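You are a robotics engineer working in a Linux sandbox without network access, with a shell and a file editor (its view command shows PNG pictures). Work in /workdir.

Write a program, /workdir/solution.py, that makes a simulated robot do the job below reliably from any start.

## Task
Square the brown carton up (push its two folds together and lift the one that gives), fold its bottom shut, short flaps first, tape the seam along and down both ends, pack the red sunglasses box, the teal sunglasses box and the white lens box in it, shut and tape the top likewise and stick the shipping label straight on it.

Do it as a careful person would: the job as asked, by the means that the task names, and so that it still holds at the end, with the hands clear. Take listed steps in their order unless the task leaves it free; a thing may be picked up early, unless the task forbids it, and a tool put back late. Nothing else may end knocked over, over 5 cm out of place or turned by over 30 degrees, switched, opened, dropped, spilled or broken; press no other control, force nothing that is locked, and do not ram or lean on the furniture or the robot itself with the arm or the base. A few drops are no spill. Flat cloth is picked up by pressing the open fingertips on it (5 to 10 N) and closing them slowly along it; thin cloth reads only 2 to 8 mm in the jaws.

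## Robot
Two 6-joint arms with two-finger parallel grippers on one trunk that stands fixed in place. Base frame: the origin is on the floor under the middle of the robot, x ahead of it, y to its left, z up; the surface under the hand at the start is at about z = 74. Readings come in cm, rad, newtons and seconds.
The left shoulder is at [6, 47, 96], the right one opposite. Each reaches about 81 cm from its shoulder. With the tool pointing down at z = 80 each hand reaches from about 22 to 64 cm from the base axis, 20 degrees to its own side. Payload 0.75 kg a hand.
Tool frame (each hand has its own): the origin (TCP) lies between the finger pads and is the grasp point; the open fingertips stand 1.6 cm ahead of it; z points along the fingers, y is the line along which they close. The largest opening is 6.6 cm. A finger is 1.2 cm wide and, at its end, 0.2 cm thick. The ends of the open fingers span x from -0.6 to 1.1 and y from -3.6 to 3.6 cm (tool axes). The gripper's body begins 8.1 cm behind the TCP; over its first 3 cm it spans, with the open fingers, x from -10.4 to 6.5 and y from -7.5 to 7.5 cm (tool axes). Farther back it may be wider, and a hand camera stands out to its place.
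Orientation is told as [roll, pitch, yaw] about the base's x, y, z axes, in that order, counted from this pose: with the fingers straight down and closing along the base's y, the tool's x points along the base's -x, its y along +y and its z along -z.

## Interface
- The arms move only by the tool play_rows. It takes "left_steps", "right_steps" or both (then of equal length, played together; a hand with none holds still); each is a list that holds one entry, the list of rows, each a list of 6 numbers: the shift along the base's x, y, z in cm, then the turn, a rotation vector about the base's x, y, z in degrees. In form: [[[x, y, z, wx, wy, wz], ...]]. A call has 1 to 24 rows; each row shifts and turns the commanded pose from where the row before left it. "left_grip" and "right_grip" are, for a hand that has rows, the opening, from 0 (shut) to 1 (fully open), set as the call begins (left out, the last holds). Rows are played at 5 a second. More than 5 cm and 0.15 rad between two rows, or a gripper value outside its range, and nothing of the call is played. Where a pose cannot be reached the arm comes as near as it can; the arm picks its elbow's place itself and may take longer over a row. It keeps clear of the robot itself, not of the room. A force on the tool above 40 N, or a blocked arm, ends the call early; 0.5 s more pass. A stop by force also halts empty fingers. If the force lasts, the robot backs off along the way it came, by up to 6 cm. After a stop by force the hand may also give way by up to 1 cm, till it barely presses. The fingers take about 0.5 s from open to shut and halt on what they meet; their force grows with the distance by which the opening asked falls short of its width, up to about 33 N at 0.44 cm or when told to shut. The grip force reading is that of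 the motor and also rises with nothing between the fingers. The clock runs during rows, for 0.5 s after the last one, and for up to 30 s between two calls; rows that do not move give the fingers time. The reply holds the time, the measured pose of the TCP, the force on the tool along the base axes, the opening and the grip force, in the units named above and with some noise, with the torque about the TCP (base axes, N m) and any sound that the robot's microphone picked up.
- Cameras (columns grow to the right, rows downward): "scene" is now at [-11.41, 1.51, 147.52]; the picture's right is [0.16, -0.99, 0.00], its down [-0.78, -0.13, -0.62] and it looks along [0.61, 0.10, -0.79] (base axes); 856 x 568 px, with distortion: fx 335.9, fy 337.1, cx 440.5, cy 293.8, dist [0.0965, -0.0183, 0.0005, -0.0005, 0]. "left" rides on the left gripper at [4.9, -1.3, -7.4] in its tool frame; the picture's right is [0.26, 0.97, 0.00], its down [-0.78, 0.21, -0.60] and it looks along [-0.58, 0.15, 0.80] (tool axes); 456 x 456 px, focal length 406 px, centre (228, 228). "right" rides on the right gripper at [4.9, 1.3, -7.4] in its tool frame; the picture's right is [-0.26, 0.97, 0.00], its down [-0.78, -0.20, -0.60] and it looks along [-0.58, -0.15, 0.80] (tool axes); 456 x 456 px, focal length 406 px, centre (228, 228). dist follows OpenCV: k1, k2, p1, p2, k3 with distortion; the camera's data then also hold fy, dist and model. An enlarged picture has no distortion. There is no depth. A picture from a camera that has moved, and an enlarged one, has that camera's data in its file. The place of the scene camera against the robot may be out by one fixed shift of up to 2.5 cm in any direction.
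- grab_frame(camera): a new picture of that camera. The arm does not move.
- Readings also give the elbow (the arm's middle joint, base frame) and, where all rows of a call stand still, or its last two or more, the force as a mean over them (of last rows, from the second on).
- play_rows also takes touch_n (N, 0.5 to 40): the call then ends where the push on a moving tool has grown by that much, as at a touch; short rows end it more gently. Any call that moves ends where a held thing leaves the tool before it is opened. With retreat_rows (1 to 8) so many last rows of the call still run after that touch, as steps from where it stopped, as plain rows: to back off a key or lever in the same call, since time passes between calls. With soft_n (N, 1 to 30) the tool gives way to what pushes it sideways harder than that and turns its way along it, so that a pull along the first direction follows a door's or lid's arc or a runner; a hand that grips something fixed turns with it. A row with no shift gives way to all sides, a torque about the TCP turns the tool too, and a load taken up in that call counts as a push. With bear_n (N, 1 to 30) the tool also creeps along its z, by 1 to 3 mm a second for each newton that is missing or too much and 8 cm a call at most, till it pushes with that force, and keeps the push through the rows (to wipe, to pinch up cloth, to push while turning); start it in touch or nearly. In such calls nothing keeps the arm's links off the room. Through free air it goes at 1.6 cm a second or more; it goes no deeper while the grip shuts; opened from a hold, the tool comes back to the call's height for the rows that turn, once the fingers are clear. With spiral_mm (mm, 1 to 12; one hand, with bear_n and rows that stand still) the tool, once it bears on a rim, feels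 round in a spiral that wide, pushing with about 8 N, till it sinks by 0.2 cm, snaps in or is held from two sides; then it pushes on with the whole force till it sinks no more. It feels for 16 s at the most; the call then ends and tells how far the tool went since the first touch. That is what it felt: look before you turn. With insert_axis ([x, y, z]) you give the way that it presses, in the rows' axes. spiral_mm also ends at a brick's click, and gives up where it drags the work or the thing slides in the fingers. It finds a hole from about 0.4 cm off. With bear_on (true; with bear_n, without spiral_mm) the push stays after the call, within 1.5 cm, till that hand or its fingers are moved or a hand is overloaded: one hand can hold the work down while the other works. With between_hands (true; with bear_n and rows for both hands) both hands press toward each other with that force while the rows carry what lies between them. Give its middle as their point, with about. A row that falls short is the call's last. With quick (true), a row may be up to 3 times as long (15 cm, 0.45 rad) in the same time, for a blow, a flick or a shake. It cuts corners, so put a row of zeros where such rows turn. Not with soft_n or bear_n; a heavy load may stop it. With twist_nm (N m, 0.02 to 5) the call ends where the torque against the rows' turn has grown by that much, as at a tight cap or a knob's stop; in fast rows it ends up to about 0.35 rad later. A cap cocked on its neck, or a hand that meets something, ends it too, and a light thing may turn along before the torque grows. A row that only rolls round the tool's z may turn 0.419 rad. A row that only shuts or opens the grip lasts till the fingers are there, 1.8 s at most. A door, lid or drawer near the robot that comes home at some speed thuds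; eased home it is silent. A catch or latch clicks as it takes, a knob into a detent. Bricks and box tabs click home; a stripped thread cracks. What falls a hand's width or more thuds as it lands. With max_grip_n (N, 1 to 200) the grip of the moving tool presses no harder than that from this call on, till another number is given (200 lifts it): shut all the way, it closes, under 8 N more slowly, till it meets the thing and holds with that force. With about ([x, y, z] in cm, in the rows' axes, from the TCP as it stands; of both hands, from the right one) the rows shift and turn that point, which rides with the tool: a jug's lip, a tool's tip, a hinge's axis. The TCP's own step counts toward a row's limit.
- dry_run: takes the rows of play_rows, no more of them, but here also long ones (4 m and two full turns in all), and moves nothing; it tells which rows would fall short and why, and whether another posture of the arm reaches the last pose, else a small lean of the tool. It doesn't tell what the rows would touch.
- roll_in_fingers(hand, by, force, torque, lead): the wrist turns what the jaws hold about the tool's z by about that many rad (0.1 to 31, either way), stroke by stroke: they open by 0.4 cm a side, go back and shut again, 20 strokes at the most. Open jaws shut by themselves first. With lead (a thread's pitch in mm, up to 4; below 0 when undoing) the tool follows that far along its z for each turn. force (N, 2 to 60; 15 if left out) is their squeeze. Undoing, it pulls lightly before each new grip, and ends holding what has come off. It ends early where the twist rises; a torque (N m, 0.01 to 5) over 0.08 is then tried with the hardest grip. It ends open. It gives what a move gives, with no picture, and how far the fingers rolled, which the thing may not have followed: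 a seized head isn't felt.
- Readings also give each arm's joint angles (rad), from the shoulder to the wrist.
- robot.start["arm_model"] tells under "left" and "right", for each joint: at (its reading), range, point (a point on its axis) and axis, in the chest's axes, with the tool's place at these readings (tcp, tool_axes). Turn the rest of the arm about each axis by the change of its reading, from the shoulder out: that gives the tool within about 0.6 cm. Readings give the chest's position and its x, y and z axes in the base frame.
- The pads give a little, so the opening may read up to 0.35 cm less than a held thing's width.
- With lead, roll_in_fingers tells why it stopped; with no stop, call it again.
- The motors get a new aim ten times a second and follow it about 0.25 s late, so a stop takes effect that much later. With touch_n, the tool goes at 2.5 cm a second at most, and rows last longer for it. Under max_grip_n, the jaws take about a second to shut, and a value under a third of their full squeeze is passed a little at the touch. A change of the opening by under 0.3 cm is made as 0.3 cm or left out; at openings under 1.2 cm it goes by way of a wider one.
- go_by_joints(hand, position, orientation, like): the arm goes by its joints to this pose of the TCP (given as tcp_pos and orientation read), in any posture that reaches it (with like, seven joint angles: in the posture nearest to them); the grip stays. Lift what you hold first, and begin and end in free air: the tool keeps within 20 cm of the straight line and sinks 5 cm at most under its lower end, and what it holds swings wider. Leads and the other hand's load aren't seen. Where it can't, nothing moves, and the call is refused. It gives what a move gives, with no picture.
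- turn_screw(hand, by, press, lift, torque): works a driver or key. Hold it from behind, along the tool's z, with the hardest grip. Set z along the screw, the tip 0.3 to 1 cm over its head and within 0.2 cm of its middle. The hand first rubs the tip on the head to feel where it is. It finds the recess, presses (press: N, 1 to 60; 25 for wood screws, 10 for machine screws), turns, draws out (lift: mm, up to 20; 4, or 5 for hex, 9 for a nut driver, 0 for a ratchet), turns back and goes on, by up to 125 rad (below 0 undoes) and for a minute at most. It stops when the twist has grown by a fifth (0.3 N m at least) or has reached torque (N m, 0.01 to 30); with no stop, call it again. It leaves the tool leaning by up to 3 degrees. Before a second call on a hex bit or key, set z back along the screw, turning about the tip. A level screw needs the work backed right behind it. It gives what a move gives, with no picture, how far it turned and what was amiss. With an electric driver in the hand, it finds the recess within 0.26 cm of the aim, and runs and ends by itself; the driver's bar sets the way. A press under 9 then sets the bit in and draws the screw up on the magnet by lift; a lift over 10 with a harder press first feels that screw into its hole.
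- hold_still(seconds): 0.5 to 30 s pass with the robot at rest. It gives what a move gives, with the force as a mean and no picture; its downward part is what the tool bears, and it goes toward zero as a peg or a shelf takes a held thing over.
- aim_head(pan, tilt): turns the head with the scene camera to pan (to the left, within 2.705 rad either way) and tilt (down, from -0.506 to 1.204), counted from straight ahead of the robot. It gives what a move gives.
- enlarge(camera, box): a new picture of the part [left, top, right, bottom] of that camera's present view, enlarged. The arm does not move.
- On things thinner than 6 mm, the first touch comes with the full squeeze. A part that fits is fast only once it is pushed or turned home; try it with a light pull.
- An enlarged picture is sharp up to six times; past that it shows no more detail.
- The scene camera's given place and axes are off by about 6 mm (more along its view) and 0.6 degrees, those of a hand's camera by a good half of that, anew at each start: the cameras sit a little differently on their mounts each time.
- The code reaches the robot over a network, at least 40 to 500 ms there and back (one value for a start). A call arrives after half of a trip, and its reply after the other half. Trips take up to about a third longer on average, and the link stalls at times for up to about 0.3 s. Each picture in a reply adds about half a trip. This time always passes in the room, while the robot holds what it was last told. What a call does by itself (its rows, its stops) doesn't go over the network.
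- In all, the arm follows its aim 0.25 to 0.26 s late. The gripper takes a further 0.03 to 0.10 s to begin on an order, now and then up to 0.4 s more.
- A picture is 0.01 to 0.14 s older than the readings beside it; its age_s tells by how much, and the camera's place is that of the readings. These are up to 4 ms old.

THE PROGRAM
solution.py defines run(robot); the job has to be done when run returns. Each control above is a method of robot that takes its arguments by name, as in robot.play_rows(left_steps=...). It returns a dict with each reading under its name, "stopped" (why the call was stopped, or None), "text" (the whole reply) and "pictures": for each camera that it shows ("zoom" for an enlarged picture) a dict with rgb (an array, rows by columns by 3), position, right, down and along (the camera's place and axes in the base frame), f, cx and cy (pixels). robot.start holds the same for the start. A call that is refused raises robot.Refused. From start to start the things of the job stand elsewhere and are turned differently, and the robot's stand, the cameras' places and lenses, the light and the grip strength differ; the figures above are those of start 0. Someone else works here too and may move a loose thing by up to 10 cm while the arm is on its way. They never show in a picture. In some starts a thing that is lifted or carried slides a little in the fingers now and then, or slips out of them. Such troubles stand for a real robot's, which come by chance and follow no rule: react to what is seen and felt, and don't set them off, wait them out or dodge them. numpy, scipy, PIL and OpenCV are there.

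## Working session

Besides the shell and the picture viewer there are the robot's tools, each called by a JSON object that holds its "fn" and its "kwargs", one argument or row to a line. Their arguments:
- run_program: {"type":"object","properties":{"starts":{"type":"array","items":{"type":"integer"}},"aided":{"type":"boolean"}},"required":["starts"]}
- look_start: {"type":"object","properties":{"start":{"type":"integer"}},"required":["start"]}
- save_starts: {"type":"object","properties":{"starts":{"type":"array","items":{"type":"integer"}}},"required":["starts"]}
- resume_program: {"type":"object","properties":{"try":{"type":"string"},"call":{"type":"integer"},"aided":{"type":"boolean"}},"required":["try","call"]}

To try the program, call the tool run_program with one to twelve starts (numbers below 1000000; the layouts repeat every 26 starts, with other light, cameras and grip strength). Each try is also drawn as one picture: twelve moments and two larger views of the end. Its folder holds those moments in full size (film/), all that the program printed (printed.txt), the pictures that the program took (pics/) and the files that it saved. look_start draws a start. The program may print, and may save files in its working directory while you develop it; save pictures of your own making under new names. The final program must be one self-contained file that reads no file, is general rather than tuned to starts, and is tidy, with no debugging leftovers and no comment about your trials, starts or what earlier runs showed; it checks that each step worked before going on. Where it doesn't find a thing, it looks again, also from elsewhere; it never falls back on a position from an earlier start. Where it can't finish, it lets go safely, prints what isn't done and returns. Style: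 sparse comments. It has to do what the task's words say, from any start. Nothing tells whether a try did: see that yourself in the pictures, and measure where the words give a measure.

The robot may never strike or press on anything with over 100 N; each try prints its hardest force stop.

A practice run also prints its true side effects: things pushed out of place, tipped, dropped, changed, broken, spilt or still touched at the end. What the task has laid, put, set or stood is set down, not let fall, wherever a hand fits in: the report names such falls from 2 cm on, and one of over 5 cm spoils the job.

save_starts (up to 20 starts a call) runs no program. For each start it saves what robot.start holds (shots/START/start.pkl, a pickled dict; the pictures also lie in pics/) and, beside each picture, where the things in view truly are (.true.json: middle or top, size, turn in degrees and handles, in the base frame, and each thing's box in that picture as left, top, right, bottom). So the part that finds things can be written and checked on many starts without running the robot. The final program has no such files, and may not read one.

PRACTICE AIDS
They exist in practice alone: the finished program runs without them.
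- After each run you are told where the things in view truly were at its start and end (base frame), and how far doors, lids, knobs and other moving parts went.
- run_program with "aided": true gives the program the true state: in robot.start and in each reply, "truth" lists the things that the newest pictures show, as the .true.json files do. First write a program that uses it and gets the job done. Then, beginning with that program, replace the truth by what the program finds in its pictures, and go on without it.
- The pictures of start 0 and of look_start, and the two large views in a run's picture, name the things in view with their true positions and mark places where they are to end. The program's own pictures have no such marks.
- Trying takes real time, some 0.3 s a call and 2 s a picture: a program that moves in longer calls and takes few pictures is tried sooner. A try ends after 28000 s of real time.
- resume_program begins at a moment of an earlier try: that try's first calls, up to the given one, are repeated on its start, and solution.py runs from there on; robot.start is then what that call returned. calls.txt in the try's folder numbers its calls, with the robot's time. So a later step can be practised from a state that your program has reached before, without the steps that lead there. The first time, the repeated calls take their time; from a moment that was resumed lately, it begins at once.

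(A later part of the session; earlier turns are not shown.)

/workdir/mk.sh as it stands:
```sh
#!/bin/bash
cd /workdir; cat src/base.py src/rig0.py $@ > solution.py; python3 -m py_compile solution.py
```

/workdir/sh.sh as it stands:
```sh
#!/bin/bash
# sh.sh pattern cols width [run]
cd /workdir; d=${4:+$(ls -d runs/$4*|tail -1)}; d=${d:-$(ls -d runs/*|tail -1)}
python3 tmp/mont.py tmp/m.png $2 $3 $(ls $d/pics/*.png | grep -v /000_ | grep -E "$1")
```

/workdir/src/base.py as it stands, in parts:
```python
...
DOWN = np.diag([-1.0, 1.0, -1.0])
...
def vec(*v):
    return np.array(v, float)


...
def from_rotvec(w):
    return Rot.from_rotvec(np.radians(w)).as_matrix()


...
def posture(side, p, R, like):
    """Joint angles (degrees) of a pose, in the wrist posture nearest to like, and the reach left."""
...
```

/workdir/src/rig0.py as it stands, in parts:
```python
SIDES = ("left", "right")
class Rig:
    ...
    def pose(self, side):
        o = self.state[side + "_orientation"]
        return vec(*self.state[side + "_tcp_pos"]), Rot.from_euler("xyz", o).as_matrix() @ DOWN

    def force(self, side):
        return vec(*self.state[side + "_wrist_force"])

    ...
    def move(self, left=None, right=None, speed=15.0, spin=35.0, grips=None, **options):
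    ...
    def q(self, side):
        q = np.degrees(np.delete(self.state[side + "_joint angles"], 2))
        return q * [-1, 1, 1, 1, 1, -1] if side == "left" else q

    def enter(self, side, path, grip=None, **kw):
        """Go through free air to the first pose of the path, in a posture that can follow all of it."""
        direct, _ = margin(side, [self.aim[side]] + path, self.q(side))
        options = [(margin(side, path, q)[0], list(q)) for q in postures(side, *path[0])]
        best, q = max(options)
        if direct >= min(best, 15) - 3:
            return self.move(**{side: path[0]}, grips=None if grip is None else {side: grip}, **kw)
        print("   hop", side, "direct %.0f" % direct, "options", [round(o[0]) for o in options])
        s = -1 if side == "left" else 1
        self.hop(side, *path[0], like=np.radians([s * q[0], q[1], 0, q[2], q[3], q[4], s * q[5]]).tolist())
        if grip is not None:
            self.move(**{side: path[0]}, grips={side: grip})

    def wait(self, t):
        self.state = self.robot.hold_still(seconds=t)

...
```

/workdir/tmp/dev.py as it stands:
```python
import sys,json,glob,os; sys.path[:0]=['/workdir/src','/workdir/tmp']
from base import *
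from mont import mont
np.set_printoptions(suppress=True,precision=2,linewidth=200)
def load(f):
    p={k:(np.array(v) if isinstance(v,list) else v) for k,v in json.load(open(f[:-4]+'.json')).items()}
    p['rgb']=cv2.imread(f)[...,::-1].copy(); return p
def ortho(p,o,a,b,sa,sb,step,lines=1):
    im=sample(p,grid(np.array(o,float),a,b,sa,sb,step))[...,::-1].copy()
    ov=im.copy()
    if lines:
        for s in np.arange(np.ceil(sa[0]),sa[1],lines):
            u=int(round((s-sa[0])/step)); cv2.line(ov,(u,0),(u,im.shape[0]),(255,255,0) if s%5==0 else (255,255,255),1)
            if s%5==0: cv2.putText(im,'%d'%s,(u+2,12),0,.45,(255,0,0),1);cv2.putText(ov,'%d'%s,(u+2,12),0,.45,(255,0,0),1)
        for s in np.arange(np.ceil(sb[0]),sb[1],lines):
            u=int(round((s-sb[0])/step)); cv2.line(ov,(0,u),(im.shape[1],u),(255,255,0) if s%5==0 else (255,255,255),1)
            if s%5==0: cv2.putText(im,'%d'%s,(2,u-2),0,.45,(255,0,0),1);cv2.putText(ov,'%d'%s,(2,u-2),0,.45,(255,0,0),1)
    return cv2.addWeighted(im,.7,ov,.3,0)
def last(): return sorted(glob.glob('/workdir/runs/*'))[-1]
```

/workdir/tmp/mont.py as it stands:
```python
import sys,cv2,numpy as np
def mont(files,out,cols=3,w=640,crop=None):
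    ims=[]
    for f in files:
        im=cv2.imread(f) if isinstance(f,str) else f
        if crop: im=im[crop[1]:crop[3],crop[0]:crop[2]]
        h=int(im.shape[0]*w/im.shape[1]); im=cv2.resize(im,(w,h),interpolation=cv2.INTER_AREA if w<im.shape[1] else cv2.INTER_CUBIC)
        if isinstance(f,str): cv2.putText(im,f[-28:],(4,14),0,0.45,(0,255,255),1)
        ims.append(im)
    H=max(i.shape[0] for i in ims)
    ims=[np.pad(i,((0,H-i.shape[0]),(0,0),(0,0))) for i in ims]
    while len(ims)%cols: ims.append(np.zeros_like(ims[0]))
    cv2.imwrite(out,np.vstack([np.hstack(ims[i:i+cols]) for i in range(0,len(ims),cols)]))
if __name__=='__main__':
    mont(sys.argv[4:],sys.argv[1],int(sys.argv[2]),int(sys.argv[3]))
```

{"fn": "run_program", "kwargs": {
  "starts": [5],
  "aided": true
}}

```text
start 5: the program ran to its end; ended at 45 s after 24 calls; force stops 0; side effects: none; picture: runs/016_start5/film.png
truly, at the start (base frame, cm): brown carton middle [49.9, -6.0, 74.2], turned -90.0 degrees; red sunglasses box middle [38.6, 12.4, 76.1], turned -156.0 degrees; brown carton inside top [45.4, -6.0, 82.8], turned -90.0 degrees; teal sunglasses box middle [40.8, 28.2, 76.1], turned 39.0 degrees; white lens box middle [66.0, 11.1, 76.0], turned -141.0 degrees; shipping label middle [65.9, 24.0, 81.5], turned -90.0 degrees; brown carton left bottom flap middle [40.9, -2.5, 74.9], turned to 0.0 degrees (shut 90.0, open 0.0); brown carton front bottom flap middle [40.5, -6.0, 74.2], turned to 0.0 degrees (shut 90.0, open 0.0); brown carton left wall middle [49.9, -2.5, 74.9], turned to 2.0 degrees (shut 90.0, open 0.0); brown carton back bottom flap middle [40.5, -23.0, 75.2], turned to 0.0 degrees (shut 90.0, open 0.0); brown carton right bottom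 flap middle [40.9, -26.5, 74.5], turned to -0.0 degrees (shut 90.0, open 0.0); label feeder middle [68.5, 24.0, 77.7], turned -90.0 degrees; brown carton back wall middle [49.9, -23.0, 75.2], turned to 178.0 degrees (shut 90.0, open 0.0); brown carton left top flap middle [58.9, -2.5, 74.9], turned to 0.0 degrees (shut 90.0, open 0.0); brown carton front top flap middle [59.3, -6.0, 74.2], turned to 0.0 degrees (shut 90.0, open 0.0); brown carton back top flap middle [59.3, -23.0, 75.2], turned to 0.0 degrees (shut 90.0, open 0.0)
truly, at the end (base frame, cm): brown carton middle [49.6, -7.5, 74.2], turned -88.0 degrees; red sunglasses box middle [38.6, 12.4, 76.1], turned -156.0 degrees; brown carton inside top [45.1, -7.7, 82.8], turned -88.0 degrees; teal sunglasses box middle [40.8, 28.2, 76.1], turned 39.0 degrees; white lens box middle [66.0, 11.1, 76.0], turned -141.0 degrees; shipping label middle [65.9, 24.0, 81.5], turned -90.0 degrees; brown carton back bottom flap middle [40.8, -24.8, 75.2], turned to 0.0 degrees (shut 90.0, open 0.0); brown carton right bottom flap middle [41.3, -28.3, 74.5], turned to -0.0 degrees (shut 90.0, open 0.0); brown carton back wall middle [50.2, -24.5, 75.2], turned to 178.0 degrees (shut 90.0, open 0.0); brown carton left wall middle [49.5, -4.0, 74.9], turned to 2.0 degrees (shut 90.0, open 0.0); brown carton left bottom flap middle [40.5, -4.3, 74.9], turned to 0.0 degrees (shut 90.0, open 0.0); brown carton front bottom flap middle [40.2, -7.8, 74.2], turned to 0.0 degrees (shut 90.0, open 0.0); brown carton back top flap middle [59.5, -24.2, 75.2], turned to 0.0 degrees (shut 90.0, open 0.0); brown carton left top flap middle [58.4, -3.7, 74.9], turned to 0.0 degrees (shut 90.0, open 0.0); brown carton front top flap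 middle [59.0, -7.2, 74.2], turned to 0.0 degrees (shut 90.0, open 0.0); red tape gun middle [52.3, -47.2, 76.9], turned 10.0 degrees
truly, parts that move: brown carton left bottom flap turns from 90 (shut) to 0 (open) degrees: 0 at the start, 0 to 0 on the way, 0 at the end; brown carton front bottom flap turns from 90 (shut) to 0 (open) degrees: 0 at the start, 0 to 0 on the way, 0 at the end; brown carton left wall turns from 90 (shut) to 0 (open) degrees: 2 at the start, 2 to 2 on the way, 2 at the end; brown carton back bottom flap turns from 90 (shut) to 0 (open) degrees: 0 at the start, 0 to 0 on the way, 0 at the end; brown carton right bottom flap turns from 90 (shut) to 0 (open) degrees: -0 at the start, -0 to -0 on the way, -0 at the end; brown carton back wall turns from 90 (shut) to 0 (open) degrees: 178 at the start, 178 to 178 on the way, 178 at the end; brown carton left top flap turns from 90 (shut) to 0 (open) degrees: 0 at the start, 0 to 0 on the way, 0 at the end; brown carton front top flap turns from 90 (shut) to 0 (open) degrees: 0 at the start, 0 to 0 on the way, 0 at the end
set t=21 | l p[49.9  7.6 75.3] e[ 0.44 -0.07  0.74] r[-0.6 -0.8  0.2] F[1.3 1.5 6.2] g4.00 q[ 21.  50. 115.] | r p[ 49.9 -36.7  77. ] e[-0.92 -0.32 -1.4 ] r[-0.4  2.5 -0.6] F[-0.8  0.1 -1.2] g4.00 q[  26.   50. -102.]
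push t=23 | l p[50.3  6.2 75.3] e[0.85 0.7  0.75] r[-0.2 -0.8  0.7] F[-5.3  8.1  4.8] g4.00 q[ 19.  52. 118.] | r p[ 49.9 -34.3  77.4] e[-0.91 -0.46 -1.02] r[-0.6  2.4 -0.3] F[-2.1 -0.5 -1.3] g4.00 q[ 26.  50. -99.]
(array([49.7, -6.9, 74.2]), -89.0, 0, 2.0)
20 t=25 | l p[50.2  6.  75.3] e[0.77 0.54 0.74] r[-0.3 -0.8  0.7] F[-3.9  7.   3.6] g4.00 q[ 19.  52. 118.] | r p[ 49.7 -33.8  80.4] e[-0.16 -0.06 -0.95] r[-0.6  1.5 -0.6] F[ 4.3  0.9 -1.4] g4.00 q[  34.   53. -105.]
(array([49.5, -7.1, 74.2]), -88.0, 0, 2.0)
55 t=28 | l p[49.7  6.  75.3] e[-0.19 -0.72 -0.47] r[-0.4 -0.1 -0.6] F[ 4.5 -6.6  1.2] g4.00 q[ 20.  53. 116.] | r p[ 49.6 -29.1  88.2] e[-0.26 -0.25 -1.3 ] r[-0.6  2.7 -0.6] F[-0.6  0.1 -2.6] g4.00 q[  51.   64. -110.]
(array([49.6, -7.5, 74.2]), -88.0, 0, 2.0)
55 {'leftwall': 2} [49.6, -7.5, 74.2] -88.0 0
  margin left 14
  margin right 43
level t=33 | l p[43.3  7.7 89.9] e[ 0.33 -0.39 -0.89] r[0.7 0.9 0.6] F[ 2.9 -2.1 -1.4] g4.00 q[81. 48. 64.] | r p[ 43.3 -29.5  90.2] e[ 0.27 -0.03 -0.57] r[-0.5  2.  -0.5] F[ 3.8  0.2 -1.5] g4.00 q[  67.   69. -129.]
level {'leftwall': 2} [49.6, -7.5, 74.2] -88.0 0
  margin left 41
  margin right 37
up t=36 | l p[43.4  6.9 97.1] e[ 0.37 -0.54 -0.07] r[0.7 0.8 0.9] F[ 2.3 -1.8  0. ] g4.00 q[107.  65.  46.] | r p[ 43.3 -27.7  97.9] e[ 0.32 -0.25  0.76] r[-0.9  0.2 -0.9] F[0.9 0.7 0.2] g4.00 q[  86.   86. -136.]
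up {'leftwall': 2} [49.6, -7.5, 74.2] -88.0 0
  margin left -81
  margin right 32
roll t=42 | l p[43.3  7.1 97.6] e[ 0.16 -0.37  0.6 ] r[ 2.2 -0.1  0.9] F[-2.   0.4  0.8] g4.00 q[104.  71. 137.] | r p[ 43.1 -27.6  97.4] e[-0.06 -0.14  0.4 ] r[-1.   0.9 -0. ] F[-4.2  0.1  1. ] g4.00 q[ 85.  93. -47.]
roll {'leftwall': 2} [49.6, -7.5, 74.2] -88.0 0
  margin left -80
  margin right 27
down t=45 | l p[43.4  6.2 88.2] e[ 0.28 -0.14  0.58] r[2.1 0.3 0.9] F[-4.1  2.2  0.4] g4.00 q[108.  74. 126.] | r p[ 43.1 -26.6  88.2] e[-0.04 -0.3   0.63] r[-0.8  1.3  0.2] F[-3.   0.   1.7] g4.00 q[ 86.  92. -59.]
down {'leftwall': 2} [49.6, -7.5, 74.2] -88.0 0
```

```bash
cd /workdir; cut -c1-330 $(ls -d runs/*|tail -1)/printed.txt; ./sh.sh zoom 3 600
```

```text
set t=21 | l p[49.9  7.6 75.3] e[ 0.44 -0.07  0.74] r[-0.6 -0.8  0.2] F[1.3 1.5 6.2] g4.00 q[ 21.  50. 115.] | r p[ 49.9 -36.7  77. ] e[-0.92 -0.32 -1.4 ] r[-0.4  2.5 -0.6] F[-0.8  0.1 -1.2] g4.00 q[  26.   50. -102.]
push t=23 | l p[50.3  6.2 75.3] e[0.85 0.7  0.75] r[-0.2 -0.8  0.7] F[-5.3  8.1  4.8] g4.00 q[ 19.  52. 118.] | r p[ 49.9 -34.3  77.4] e[-0.91 -0.46 -1.02] r[-0.6  2.4 -0.3] F[-2.1 -0.5 -1.3] g4.00 q[ 26.  50. -99.]
(array([49.7, -6.9, 74.2]), -89.0, 0, 2.0)
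20 t=25 | l p[50.2  6.  75.3] e[0.77 0.54 0.74] r[-0.3 -0.8  0.7] F[-3.9  7.   3.6] g4.00 q[ 19.  52. 118.] | r p[ 49.7 -33.8  80.4] e[-0.16 -0.06 -0.95] r[-0.6  1.5 -0.6] F[ 4.3  0.9 -1.4] g4.00 q[  34.   53. -105.]
(array([49.5, -7.1, 74.2]), -88.0, 0, 2.0)
55 t=28 | l p[49.7  6.  75.3] e[-0.19 -0.72 -0.47] r[-0.4 -0.1 -0.6] F[ 4.5 -6.6  1.2] g4.00 q[ 20.  53. 116.] | r p[ 49.6 -29.1  88.2] e[-0.26 -0.25 -1.3 ] r[-0.6  2.7 -0.6] F[-0.6  0.1 -2.6] g4.00 q[  51.   64. -110.]
(array([49.6, -7.5, 74.2]), -88.0, 0, 2.0)
55 {'leftwall': 2} [49.6, -7.5, 74.2] -88.0 0
  margin left 14
  margin right 43
level t=33 | l p[43.3  7.7 89.9] e[ 0.33 -0.39 -0.89] r[0.7 0.9 0.6] F[ 2.9 -2.1 -1.4] g4.00 q[81. 48. 64.] | r p[ 43.3 -29.5  90.2] e[ 0.27 -0.03 -0.57] r[-0.5  2.  -0.5] F[ 3.8  0.2 -1.5] g4.00 q[  67.   69. -129.]
level {'leftwall': 2} [49.6, -7.5, 74.2] -88.0 0
  margin left 41
  margin right 37
up t=36 | l p[43.4  6.9 97.1] e[ 0.37 -0.54 -0.07] r[0.7 0.8 0.9] F[ 2.3 -1.8  0. ] g4.00 q[107.  65.  46.] | r p[ 43.3 -27.7  97.9] e[ 0.32 -0.25  0.76] r[-0.9  0.2 -0.9] F[0.9 0.7 0.2] g4.00 q[  86.   86. -136.]
up {'leftwall': 2} [49.6, -7.5, 74.2] -88.0 0
  margin left -81
  margin right 32
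roll t=42 | l p[43.3  7.1 97.6] e[ 0.16 -0.37  0.6 ] r[ 2.2 -0.1  0.9] F[-2.   0.4  0.8] g4.00 q[104.  71. 137.] | r p[ 43.1 -27.6  97.4] e[-0.06 -0.14  0.4 ] r[-1.   0.9 -0. ] F[-4.2  0.1  1. ] g4.00 q[ 85.  93. -47.]
roll {'leftwall': 2} [49.6, -7.5, 74.2] -88.0 0
  margin left -80
  margin right 27
down t=45 | l p[43.4  6.2 88.2] e[ 0.28 -0.14  0.58] r[2.1 0.3 0.9] F[-4.1  2.2  0.4] g4.00 q[108.  74. 126.] | r p[ 43.1 -26.6  88.2] e[-0.04 -0.3   0.63] r[-0.8  1.3  0.2] F[-3.   0.   1.7] g4.00 q[ 86.  92. -59.]
down {'leftwall': 2} [49.6, -7.5, 74.2] -88.0 0
```

View /workdir/tmp/m.png

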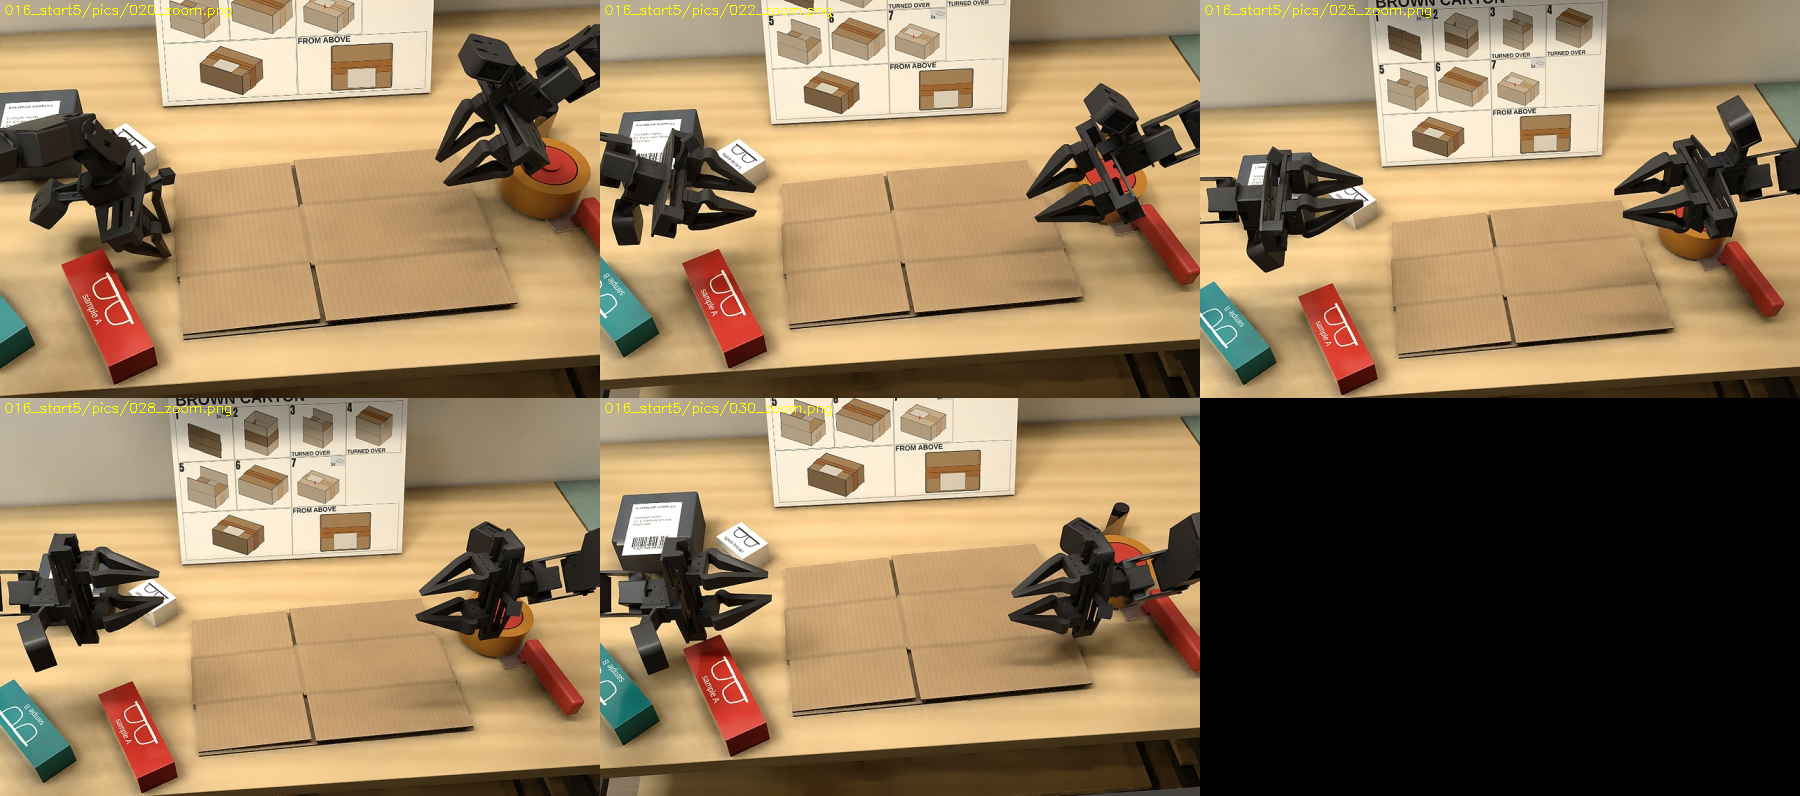

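```bash
cd /workdir; sed -i 's/return q \* \[-1, 1, 1, 1, 1, -1\] if side/return q * [-1, 1, 1, -1, 1, -1] if side/; s/0, q\[2\], q\[3\], q\[4\], s \* q\[5\]/0, q[2], s * q[3], q[4], s * q[5]/' src/rig0.py
cat > exp/e11.py <<'EOF'
import pickle
def run(robot):
    g=Rig(robot); rng=np.random.default_rng(1); log=[]
    for k in range(60):
        P={}
        for s,y in zip(SIDES,(25,-25)):
            if k%4==0: P[s]=(vec(42,y,96)+rng.uniform(-1,1,3)*[10,12,8],from_rotvec(rng.uniform(-25,25,3))@DOWN)
            else:
                sc=[0,2,1,.4][k%4]
                P[s]=(g.aim[s][0]+rng.normal(size=3)*sc,from_rotvec(rng.normal(size=3)*sc*2)@g.aim[s][1])
        a0=dict(g.aim)
        g.move(**P,speed=[15,8,4,2][k%4])
        log.append(dict(a0=a0,aim=dict(g.aim),q={s:g.q(s) for s in SIDES},pose={s:g.pose(s) for s in SIDES},F={s:g.force(s) for s in SIDES}))
        if k%10==9:
            g.wait(2); log.append(dict(a0=dict(g.aim),aim=dict(g.aim),q={s:g.q(s) for s in SIDES},pose={s:g.pose(s) for s in SIDES},F={s:g.force(s) for s in SIDES}))
    pickle.dump((log,robot.start['arm_model'],robot.start['chest position'] if 'chest position' in robot.start else None),open('fr.pkl','wb'))
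    print(robot.start['arm_model']); print(g.state['text'])
EOF
./mk.sh exp/e11.py
```

```text
(no output)
```

{"fn": "run_program", "kwargs": {
  "starts": [5,3,0]
}}

```text
start 5: the program ran to its end; ended at 111 s after 66 calls; force stops 0; side effects: none; picture: runs/017_start5/film.png
truly, at the start (base frame, cm): brown carton middle [49.9, -6.0, 74.2], turned -90.0 degrees; red sunglasses box middle [38.6, 12.4, 76.1], turned -156.0 degrees; brown carton inside top [45.4, -6.0, 82.8], turned -90.0 degrees; teal sunglasses box middle [40.8, 28.2, 76.1], turned 39.0 degrees; white lens box middle [66.0, 11.1, 76.0], turned -141.0 degrees; shipping label middle [65.9, 24.0, 81.5], turned -90.0 degrees; brown carton left bottom flap middle [40.9, -2.5, 74.9], turned to 0.0 degrees (shut 90.0, open 0.0); brown carton front bottom flap middle [40.5, -6.0, 74.2], turned to 0.0 degrees (shut 90.0, open 0.0); brown carton left wall middle [49.9, -2.5, 74.9], turned to 2.0 degrees (shut 90.0, open 0.0); brown carton back bottom flap middle [40.5, -23.0, 75.2], turned to 0.0 degrees (shut 90.0, open 0.0); brown carton right bottom flap middle [40.9, -26.5, 74.5], turned to -0.0 degrees (shut 90.0, open 0.0); label feeder middle [68.5, 24.0, 77.7], turned -90.0 degrees; brown carton back wall middle [49.9, -23.0, 75.2], turned to 178.0 degrees (shut 90.0, open 0.0); brown carton left top flap middle [58.9, -2.5, 74.9], turned to 0.0 degrees (shut 90.0, open 0.0); brown carton front top flap middle [59.3, -6.0, 74.2], turned to 0.0 degrees (shut 90.0, open 0.0); brown carton back top flap middle [59.3, -23.0, 75.2], turned to 0.0 degrees (shut 90.0, open 0.0)
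truly, at the end (base frame, cm): red sunglasses box middle [38.6, 12.4, 76.1], turned -156.0 degrees; brown carton inside top [45.4, -6.0, 82.8], turned -90.0 degrees; teal sunglasses box middle [40.8, 28.2, 76.1], turned 39.0 degrees; white lens box middle [66.0, 11.1, 76.0], turned -141.0 degrees; shipping label middle [65.9, 24.0, 81.5], turned -90.0 degrees; brown carton back wall middle [49.9, -23.0, 75.2], turned to 178.0 degrees (shut 90.0, open 0.0); brown carton back bottom flap middle [40.5, -23.0, 75.2], turned to 0.0 degrees (shut 90.0, open 0.0); brown carton right bottom flap middle [40.9, -26.5, 74.5], turned to -0.0 degrees (shut 90.0, open 0.0); brown carton back top flap middle [59.3, -23.0, 75.2], turned to 0.0 degrees (shut 90.0, open 0.0); brown carton front bottom flap middle [40.5, -6.0, 74.2], turned to 0.0 degrees (shut 90.0, open 0.0); brown carton left wall middle [49.9, -2.5, 74.9], turned to 2.0 degrees (shut 90.0, open 0.0); brown carton left bottom flap middle [40.9, -2.5, 74.9], turned to 0.0 degrees (shut 90.0, open 0.0); brown carton front top flap middle [59.3, -6.0, 74.2], turned to 0.0 degrees (shut 90.0, open 0.0); brown carton left top flap middle [58.9, -2.5, 74.9], turned to 0.0 degrees (shut 90.0, open 0.0); label feeder middle [68.5, 24.0, 77.7], turned -90.0 degrees; red tape gun middle [52.3, -47.1, 76.9], turned 10.0 degrees
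truly, parts that move: brown carton left bottom flap turns from 90 (shut) to 0 (open) degrees: 0 at the start, 0 to 0 on the way, 0 at the end; brown carton front bottom flap turns from 90 (shut) to 0 (open) degrees: 0 at the start, 0 to 0 on the way, 0 at the end; brown carton left wall turns from 90 (shut) to 0 (open) degrees: 2 at the start, 2 to 2 on the way, 2 at the end; brown carton back bottom flap turns from 90 (shut) to 0 (open) degrees: 0 at the start, 0 to 0 on the way, 0 at the end; brown carton right bottom flap turns from 90 (shut) to 0 (open) degrees: -0 at the start, -0 to -0 on the way, -0 at the end; brown carton back wall turns from 90 (shut) to 0 (open) degrees: 178 at the start, 178 to 178 on the way, 178 at the end; brown carton left top flap turns from 90 (shut) to 0 (open) degrees: 0 at the start, 0 to 0 on the way, 0 at the end; brown carton front top flap turns from 90 (shut) to 0 (open) degrees: 0 at the start, 0 to 0 on the way, 0 at the end
{'left': {'at': [0.47805, 0.13579, 0.0, 1.66749, 0.00122, 1.35001, 0.4763], 'range': [[-3.05433, 3.05433], [-1.81514, 1.22173], [0.0, 0.0], [0.03491, 3.10669], [-3.05433, 3.05433], [-1.8326, 2.19911], [-3.05433, 3.05433]], 'point': [[6.0, 47.0, -4.81], [6.0, 47.0, 0.0], [6.0, 47.0, 0.0], [14.84, 42.42, 28.92], [32.12, 33.47, 24.31], [40.76, 28.99, 22.01], [40.65, 29.03, 11.53]], 'axis': [[0.0, 0.0, -1.0], [0.46, 0.8879, 0.0], [0.0, 0.0, 0.0], [0.46, 0.8879, 0.0], [-0.864, 0.4476, 0.2304], [0.4598, 0.888, -0.0012], [0.011, -0.0043, 0.9999]], 'slides': [False, False, False, False, False, False, False], 'tcp': [40.55, 29.08, 2.03], 'tool_axes': [[-0.9999, 0.0006, 0.0102], [0.0007, 1.0, 0.0043], [-0.0102, 0.0043, -0.9999]]}, 'right': {'at': [0.94789, 0.50178, 0.0, 0.96342, 0.00105, 1.69105, 0.94544], 'range':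 [[-3.05433, 3.05433], [-1.81514, 1.22173], [0.0, 0.0], [0.03491, 3.10669], [-3.05433, 3.05433], [-1.8326, 2.19911], [-3.05433, 3.05433]], 'point': [[6.0, -47.0, -4.8], [6.0, -47.0, 0.0], [6.0, -47.0, 0.0], [17.46, -31.04, 23.44], [29.07, -14.89, 25.55], [34.87, -6.81, 26.6], [34.77, -6.93, 16.13]], 'axis': [[0.0, 0.0, 1.0], [-0.8121, 0.5835, 0.0], [0.0, 0.0, 0.0], [-0.8121, 0.5835, 0.0], [0.5802, 0.8076, 0.1054], [-0.8122, 0.5834, 0.001], [-0.0094, -0.0113, -0.9999]], 'slides': [False, False, False, False, False, False, False], 'tcp': [34.69, -7.04, 6.63], 'tool_axes': [[-1.0, -0.0017, 0.0086], [-0.0018, 0.9999, -0.0113], [-0.0086, -0.0113, -0.9999]]}}
clock: 111.3
left_tcp_pos: [45.79, 38.72, 94.17]
left_orientation: [0.295, -0.152, -0.239]
left_wrist_force: [1.8, -0.5, 0.2]
left_mean force: [1.3, -0.22, -0.1]
left_moment: [-0.08, -0.02, 0.01]
left_finger_gap: 6.59
left_gripper_force: 0.1
left_joint angles: [0.356, 0.15, 0.0, 1.822, -0.354, 1.082, 0.293]
left_elbow: [15.72, 43.41, 124.8]
right_tcp_pos: [46.35, -20.31, 94.52]
right_orientation: [-0.213, -0.19, 0.361]
right_wrist_force: [-0.4, 0.2, 0.0]
right_mean force: [-0.18, 0.28, -0.12]
right_moment: [0.01, 0.09, 0.02]
right_finger_gap: 6.59
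right_gripper_force: 0.0
right_joint angles: [0.693, 0.393, 0.0, 1.438, -0.281, 1.213, 0.436]
right_elbow: [19.11, -36.2, 121.39]
chest position: [0.01, -0.01, 96.0]
chest axes: [[1.0, 0.0, 0.0], [0.0, 1.0, 0.0], [0.0, 0.0, 1.0]]
head pan, tilt: [-0.072, 0.862]

start 3: the program ran to its end; ended at 98 s after 66 calls; force stops 0; side effects: none; picture: runs/017_start3/film.png
truly, at the start (base frame, cm): brown carton middle [36.1, -19.7, 74.2], turned -96.0 degrees; red sunglasses box middle [41.6, 1.4, 76.1], turned -11.0 degrees; brown carton inside top [31.7, -19.2, 82.8], turned -96.0 degrees; teal sunglasses box middle [32.8, 22.2, 76.1], turned 84.0 degrees; white lens box middle [60.5, -5.2, 76.0], turned 81.0 degrees; shipping label middle [50.1, 18.3, 81.5], turned -101.0 degrees; brown carton left wall middle [36.5, -16.2, 74.9], turned to 2.0 degrees (shut 90.0, open 0.0); brown carton left top flap middle [45.4, -17.2, 74.9], turned to 0.0 degrees (shut 90.0, open 0.0); brown carton left bottom flap middle [27.6, -15.2, 74.9], turned to 0.0 degrees (shut 90.0, open 0.0); brown carton front top flap middle [45.4, -20.7, 74.2], turned to 0.0 degrees (shut 90.0, open 0.0); brown carton front bottom flap middle [26.8, -18.6, 74.2], turned to 0.0 degrees (shut 90.0, open 0.0); brown carton back wall middle [34.2, -36.6, 75.2], turned to 178.0 degrees (shut 90.0, open 0.0); brown carton back top flap middle [43.6, -37.6, 75.2], turned to 0.0 degrees (shut 90.0, open 0.0); brown carton back bottom flap middle [24.9, -35.5, 75.2], turned to 0.0 degrees (shut 90.0, open 0.0); label feeder middle [52.7, 17.8, 77.7], turned -101.0 degrees; carton leaflet middle [76.3, -23.7, 87.3], turned -88.0 degrees
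truly, at the end (base frame, cm): brown carton middle [36.1, -19.7, 74.2], turned -96.0 degrees; red sunglasses box middle [41.6, 1.4, 76.1], turned -11.0 degrees; brown carton inside top [31.7, -19.2, 82.8], turned -96.0 degrees; teal sunglasses box middle [32.8, 22.2, 76.1], turned 84.0 degrees; white lens box middle [60.5, -5.2, 76.0], turned 81.0 degrees; shipping label middle [50.1, 18.3, 81.5], turned -101.0 degrees; brown carton left top flap middle [45.4, -17.2, 74.9], turned to 0.0 degrees (shut 90.0, open 0.0); brown carton front top flap middle [45.4, -20.7, 74.2], turned to 0.0 degrees (shut 90.0, open 0.0); brown carton left wall middle [36.5, -16.2, 74.9], turned to 2.0 degrees (shut 90.0, open 0.0); brown carton back top flap middle [43.6, -37.6, 75.2], turned to 0.0 degrees (shut 90.0, open 0.0); label feeder middle [52.7, 17.8, 77.7], turned -101.0 degrees; brown carton back wall middle [34.2, -36.6, 75.2], turned to 178.0 degrees (shut 90.0, open 0.0); brown carton left bottom flap middle [27.6, -15.2, 74.9], turned to 0.0 degrees (shut 90.0, open 0.0); brown carton front bottom flap middle [26.8, -18.6, 74.2], turned to 0.0 degrees (shut 90.0, open 0.0); carton leaflet middle [76.3, -23.7, 87.3], turned -88.0 degrees; brown carton back bottom flap middle [24.9, -35.5, 75.2], turned to 0.0 degrees (shut 90.0, open 0.0)
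truly, parts that move: brown carton left wall turns from 90 (shut) to 0 (open) degrees: 2 at the start, 2 to 2 on the way, 2 at the end; brown carton left top flap turns from 90 (shut) to 0 (open) degrees: 0 at the start, 0 to 0 on the way, 0 at the end; brown carton left bottom flap turns from 90 (shut) to 0 (open) degrees: 0 at the start, 0 to 0 on the way, 0 at the end; brown carton front top flap turns from 90 (shut) to 0 (open) degrees: 0 at the start, 0 to 0 on the way, 0 at the end; brown carton front bottom flap turns from 90 (shut) to 0 (open) degrees: 0 at the start, 0 to 0 on the way, 0 at the end; brown carton back wall turns from 90 (shut) to 0 (open) degrees: 178 at the start, 178 to 178 on the way, 178 at the end; brown carton back top flap turns from 90 (shut) to 0 (open) degrees: 0 at the start, 0 to 0 on the way, 0 at the end; brown carton back bottom flap turns from 90 (shut) to 0 (open) degrees: 0 at the start, 0 to 0 on the way, 0 at the end
{'left': {'at': [0.94632, 0.4955, 0.0, 0.99327, -0.00017, 1.66539, 0.94527], 'range': [[-3.05433, 3.05433], [-1.81514, 1.22173], [0.0, 0.0], [0.03491, 3.10669], [-3.05433, 3.05433], [-1.8326, 2.19911], [-3.05433, 3.05433]], 'point': [[6.0, 47.0, -4.8], [6.0, 47.0, 0.0], [6.0, 47.0, 0.0], [17.4, 31.18, 23.56], [29.05, 15.01, 25.2], [34.88, 6.92, 26.02], [34.81, 7.03, 15.55]], 'axis': [[0.0, 0.0, -1.0], [0.8113, 0.5846, 0.0], [0.0, 0.0, 0.0], [0.8113, 0.5846, 0.0], [-0.5826, 0.8086, -0.0821], [0.8113, 0.5846, 0.0001], [0.0072, -0.0102, 0.9999]], 'slides': [False, False, False, False, False, False, False], 'tcp': [34.74, 7.12, 6.05], 'tool_axes': [[-1.0, 0.0003, 0.0064], [0.0004, 0.9999, 0.0102], [-0.0064, 0.0102, -0.9999]]}, 'right': {'at': [0.71768, 0.17541, 0.0, 1.54863, 0.0014, 1.43012, 0.71611], 'range': [[-3.05433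, 3.05433], [-1.81514, 1.22173], [0.0, 0.0], [0.03491, 3.10669], [-3.05433, 3.05433], [-1.8326, 2.19911], [-3.05433, 3.05433]], 'point': [[6.0, -47.0, -4.81], [6.0, -47.0, 0.0], [6.0, -47.0, 0.0], [14.36, -39.7, 28.5], [29.25, -26.7, 25.45], [36.69, -20.2, 23.92], [36.59, -20.28, 13.45]], 'axis': [[0.0, 0.0, 1.0], [-0.6577, 0.7533, 0.0], [0.0, 0.0, 0.0], [-0.6577, 0.7533, 0.0], [0.7445, 0.65, -0.1526], [-0.6575, 0.7534, 0.0013], [-0.0102, -0.0072, -0.9999]], 'slides': [False, False, False, False, False, False, False], 'tcp': [36.5, -20.35, 3.95], 'tool_axes': [[-1.0, -0.0006, 0.0094], [-0.0006, 1.0, -0.0072], [-0.0094, -0.0072, -0.9999]]}}
clock: 97.9
left_tcp_pos: [45.82, 38.62, 93.91]
left_orientation: [0.298, -0.145, -0.239]
left_wrist_force: [1.4, -0.5, 0.1]
left_mean force: [2.66, -0.7, 0.36]
left_moment: [0.02, 0.11, 0.02]
left_finger_gap: 6.6
left_gripper_force: 0.0
left_joint angles: [0.36, 0.159, 0.0, 1.819, -0.356, 1.084, 0.297]
left_elbow: [15.89, 43.3, 124.7]
right_tcp_pos: [46.49, -20.27, 95.88]
right_orientation: [-0.206, -0.218, 0.361]
right_wrist_force: [-0.4, -0.2, -0.1]
right_mean force: [-0.15, -0.22, -0.17]
right_moment: [-0.01, 0.05, -0.02]
right_finger_gap: 6.6
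right_gripper_force: 0.0
right_joint angles: [0.691, 0.368, 0.0, 1.435, -0.284, 1.215, 0.436]
right_elbow: [18.61, -36.61, 121.8]
chest position: [-0.01, 0.0, 95.98]
chest axes: [[1.0, 0.0, 0.0], [0.0, 1.0, 0.0], [0.0, 0.0, 1.0]]
head pan, tilt: [0.007, 0.862]

start 0: the program ran to its end; ended at 108 s after 66 calls; force stops 0; side effects: none; picture: runs/017_start0/film.png
truly, at the start (base frame, cm): brown carton middle [41.3, -1.8, 74.2], turned -74.0 degrees; red sunglasses box middle [32.8, 24.5, 76.1], turned -107.0 degrees; brown carton inside top [37.0, -3.0, 82.8], turned -74.0 degrees; teal sunglasses box middle [43.3, 33.3, 76.1], turned 93.0 degrees; white lens box middle [50.0, 18.2, 76.0], turned 160.0 degrees; shipping label middle [62.6, 30.6, 81.5], turned -75.0 degrees; brown carton left bottom flap middle [31.7, -0.9, 74.9], turned to 0.0 degrees (shut 90.0, open 0.0); brown carton front bottom flap middle [32.3, -4.4, 74.2], turned to 0.0 degrees (shut 90.0, open 0.0); brown carton left wall middle [40.3, 1.6, 74.9], turned to 2.0 degrees (shut 90.0, open 0.0); brown carton back bottom flap middle [37.0, -20.7, 75.2], turned to 0.0 degrees (shut 90.0, open 0.0); brown carton left top flap middle [48.9, 4.1, 74.9], turned to 0.0 degrees (shut 90.0, open 0.0); brown carton back wall middle [46.0, -18.1, 75.2], turned to 178.0 degrees (shut 90.0, open 0.0); brown carton front top flap middle [50.3, 0.8, 74.2], turned to 0.0 degrees (shut 90.0, open 0.0); label feeder middle [65.1, 31.3, 77.7], turned -75.0 degrees; brown carton back top flap middle [55.0, -15.5, 75.2], turned to 0.0 degrees (shut 90.0, open 0.0)
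truly, at the end (base frame, cm): brown carton middle [41.3, -1.8, 74.2], turned -74.0 degrees; red sunglasses box middle [32.8, 24.5, 76.1], turned -107.0 degrees; brown carton inside top [37.0, -3.0, 82.8], turned -74.0 degrees; teal sunglasses box middle [43.3, 33.3, 76.1], turned 93.0 degrees; white lens box middle [50.0, 18.2, 76.0], turned 160.0 degrees; shipping label middle [62.6, 30.6, 81.5], turned -75.0 degrees; brown carton back wall middle [46.0, -18.1, 75.2], turned to 178.0 degrees (shut 90.0, open 0.0); brown carton back top flap middle [55.0, -15.5, 75.2], turned to 0.0 degrees (shut 90.0, open 0.0); brown carton back bottom flap middle [37.0, -20.7, 75.2], turned to 0.0 degrees (shut 90.0, open 0.0); red tape gun middle [45.9, -36.7, 76.9], turned 2.0 degrees; label feeder middle [65.1, 31.3, 77.7], turned -75.0 degrees; brown carton front top flap middle [50.3, 0.8, 74.2], turned to 0.0 degrees (shut 90.0, open 0.0); brown carton front bottom flap middle [32.3, -4.4, 74.2], turned to 0.0 degrees (shut 90.0, open 0.0); brown carton left wall middle [40.3, 1.6, 74.9], turned to 2.0 degrees (shut 90.0, open 0.0); brown carton left top flap middle [48.9, 4.1, 74.9], turned to 0.0 degrees (shut 90.0, open 0.0); brown carton left bottom flap middle [31.7, -0.9, 74.9], turned to 0.0 degrees (shut 90.0, open 0.0)
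truly, parts that move: brown carton left bottom flap turns from 90 (shut) to 0 (open) degrees: 0 at the start, 0 to 0 on the way, 0 at the end; brown carton front bottom flap turns from 90 (shut) to 0 (open) degrees: 0 at the start, 0 to 0 on the way, 0 at the end; brown carton left wall turns from 90 (shut) to 0 (open) degrees: 2 at the start, 2 to 2 on the way, 2 at the end; brown carton back bottom flap turns from 90 (shut) to 0 (open) degrees: 0 at the start, 0 to 0 on the way, 0 at the end; brown carton left top flap turns from 90 (shut) to 0 (open) degrees: 0 at the start, 0 to 0 on the way, 0 at the end; brown carton back wall turns from 90 (shut) to 0 (open) degrees: 178 at the start, 178 to 178 on the way, 178 at the end; brown carton front top flap turns from 90 (shut) to 0 (open) degrees: 0 at the start, 0 to 0 on the way, 0 at the end; brown carton back top flap turns from 90 (shut) to 0 (open) degrees: 0 at the start, 0 to 0 on the way, 0 at the end
{'left': {'at': [0.68295, 0.04398, 0.0, 1.74638, 0.00052, 1.36258, 0.6812], 'range': [[-3.05433, 3.05433], [-1.81514, 1.22173], [0.0, 0.0], [0.03491, 3.10669], [-3.05433, 3.05433], [-1.8326, 2.19911], [-3.05433, 3.05433]], 'point': [[6.0, 47.0, -4.8], [6.0, 47.0, 0.0], [6.0, 47.0, 0.0], [11.64, 42.41, 29.71], [26.78, 30.09, 25.35], [34.35, 23.93, 23.17], [34.25, 24.0, 12.7]], 'axis': [[0.0, 0.0, -1.0], [0.6311, 0.7757, 0.0], [0.0, 0.0, 0.0], [0.6311, 0.7757, 0.0], [-0.757, 0.616, 0.2179], [0.6311, 0.7757, -0.0005], [0.0093, -0.0069, 0.9999]], 'slides': [False, False, False, False, False, False, False], 'tcp': [34.17, 24.07, 3.2], 'tool_axes': [[-1.0, 0.0009, 0.0085], [0.001, 1.0, 0.0069], [-0.0085, 0.0069, -0.9999]]}, 'right': {'at': [1.08682, 0.48189, 0.0, 1.0376, 0.00192, 1.6359, 1.08228], 'range': [[-3.05433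, 3.05433], [-1.81514, 1.22173], [0.0, 0.0], [0.03491, 3.10669], [-3.05433, 3.05433], [-1.8326, 2.19911], [-3.05433, 3.05433]], 'point': [[6.0, -47.0, -4.81], [6.0, -47.0, 0.0], [6.0, -47.0, 0.0], [14.93, -30.02, 23.82], [24.22, -12.34, 24.85], [28.87, -3.5, 25.36], [28.79, -3.62, 14.89]], 'axis': [[0.0, 0.0, 1.0], [-0.8851, 0.4654, 0.0], [0.0, 0.0, 0.0], [-0.8851, 0.4654, 0.0], [0.4648, 0.8839, 0.0513], [-0.8852, 0.4653, 0.0018], [-0.008, -0.0113, -0.9999]], 'slides': [False, False, False, False, False, False, False], 'tcp': [28.72, -3.73, 5.39], 'tool_axes': [[-1.0, -0.0038, 0.0073], [-0.0038, 0.9999, -0.0113], [-0.0072, -0.0113, -0.9999]]}}
clock: 108.3
left_tcp_pos: [45.79, 38.82, 93.99]
left_orientation: [0.295, -0.145, -0.244]
left_wrist_force: [1.9, -0.4, 0.7]
left_mean force: [2.74, -0.91, 0.23]
left_moment: [-0.01, 0.05, 0.03]
left_finger_gap: 6.61
left_gripper_force: 0.1
left_joint angles: [0.353, 0.154, 0.0, 1.822, -0.351, 1.082, 0.284]
left_elbow: [15.81, 43.39, 124.7]
right_tcp_pos: [46.6, -20.39, 94.79]
right_orientation: [-0.213, -0.201, 0.358]
right_wrist_force: [-0.3, 0.4, 1.2]
right_mean force: [-0.69, -0.61, 0.0]
right_moment: [-0.05, 0.06, -0.02]
right_finger_gap: 6.61
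right_gripper_force: 0.1
right_joint angles: [0.689, 0.391, 0.0, 1.435, -0.286, 1.211, 0.44]
right_elbow: [19.11, -36.19, 121.5]
chest position: [-0.01, -0.01, 96.0]
chest axes: [[1.0, 0.0, 0.0], [0.0, 1.0, 0.0], [0.0, 0.0, 1.0]]
head pan, tilt: [0.162, 0.906]
```

```bash
cd /workdir; ls runs/017_start5; cat > tmp/fr.py <<'EOF'
from dev import *
import pickle
import cv2
W=np.full((6*160,6*330,3),255,np.uint8)
col=0
for st in (5,3,0):
    log=pickle.load(open(glob.glob(f'runs/017_start{st}/**/fr.pkl',recursive=True)[0],'rb'))[0]
    for s in ('left','right'):
        D=[];E=[];K=[];prev=None;FF=[]
        for L in log:
            qc=posture(s,*L['aim'][s],L['q'][s])[0]; qm=posture(s,*L['pose'][s],L['q'][s])[0]
            if prev is not None: D.append(qc-prev); E.append(qm-qc); K.append(qm-L['q'][s])
            prev=qm
        D,E,K=map(np.array,(D,E,K))
        print(st,s,'ik err',K.mean(0),K.std(0))
        for j in range(6):
            x0,y0=col*330+165,j*160+80
            cv2.line(W,(x0-160,y0),(x0+160,y0),(200,200,200)); cv2.line(W,(x0,y0-75),(x0,y0+75),(200,200,200))
            for d,e in zip(D[:,j],E[:,j]): cv2.circle(W,(int(x0+np.clip(d,-8,8)*19),int(y0-e*40)),2,(200,0,0),-1)
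        col+=1
cv2.imwrite('tmp/m.png',W)
EOF
PYTHONPATH=tmp python3 tmp/fr.py
```

```text
calls.txt
film
film.png
fr.pkl
pics
printed.txt
solution.pyTraceback (most recent call last):
  File "/workdir/tmp/fr.py", line 1, in <module>
    from dev import *
  File "/workdir/tmp/dev.py", line 2, in <module>
    from base import *
  File "/workdir/src/base.py", line 2, in <module>
    import cv2
ModuleNotFoundError: No module named 'cv2'
```

View /workdir/tmp/m.png

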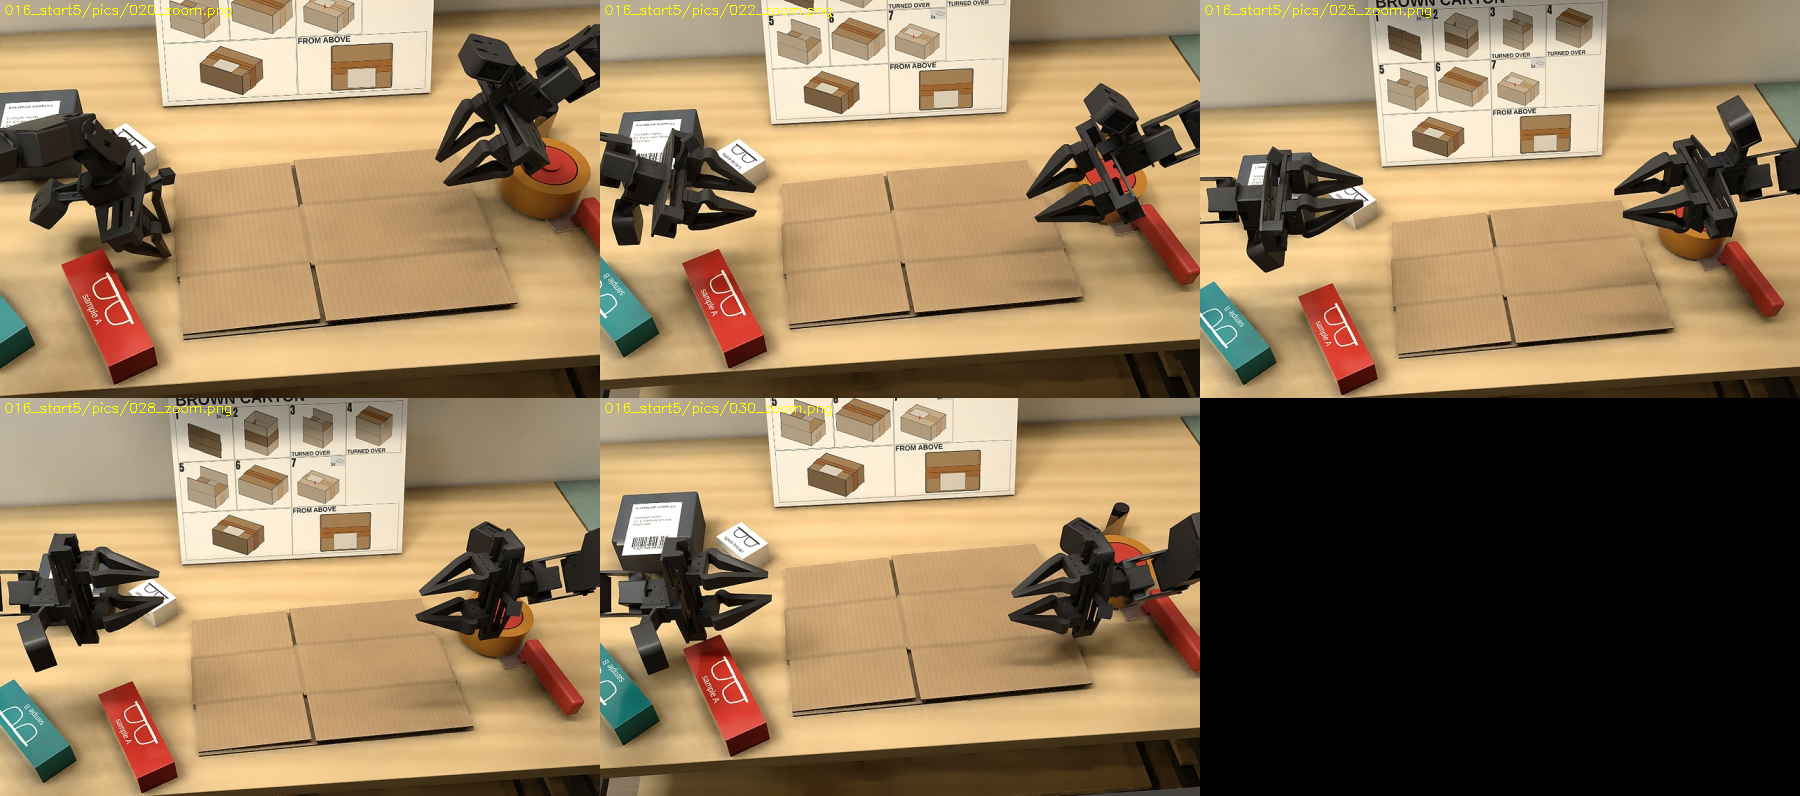

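```bash
cd /workdir; python3 tmp/fr.py
```

```text
5 left ik err [-0.02 -0.12  0.08  0.03 -0.01 -0.06] [0.04 0.05 0.06 0.05 0.06 0.07]
5 right ik err [ 0.01 -0.11  0.11 -0.02 -0.03  0.05] [0.04 0.09 0.17 0.06 0.1  0.07]
3 left ik err [-0.01 -0.11  0.09  0.02 -0.01 -0.06] [0.04 0.05 0.07 0.05 0.06 0.05]
3 right ik err [ 0.01 -0.11  0.11 -0.02 -0.05  0.05] [0.04 0.07 0.13 0.06 0.09 0.06]
0 left ik err [-0.01 -0.11  0.1   0.02 -0.01 -0.06] [0.04 0.05 0.05 0.06 0.05 0.06]
0 right ik err [-0.   -0.11  0.11 -0.02 -0.03  0.05] [0.04 0.08 0.15 0.05 0.1  0.06]
```

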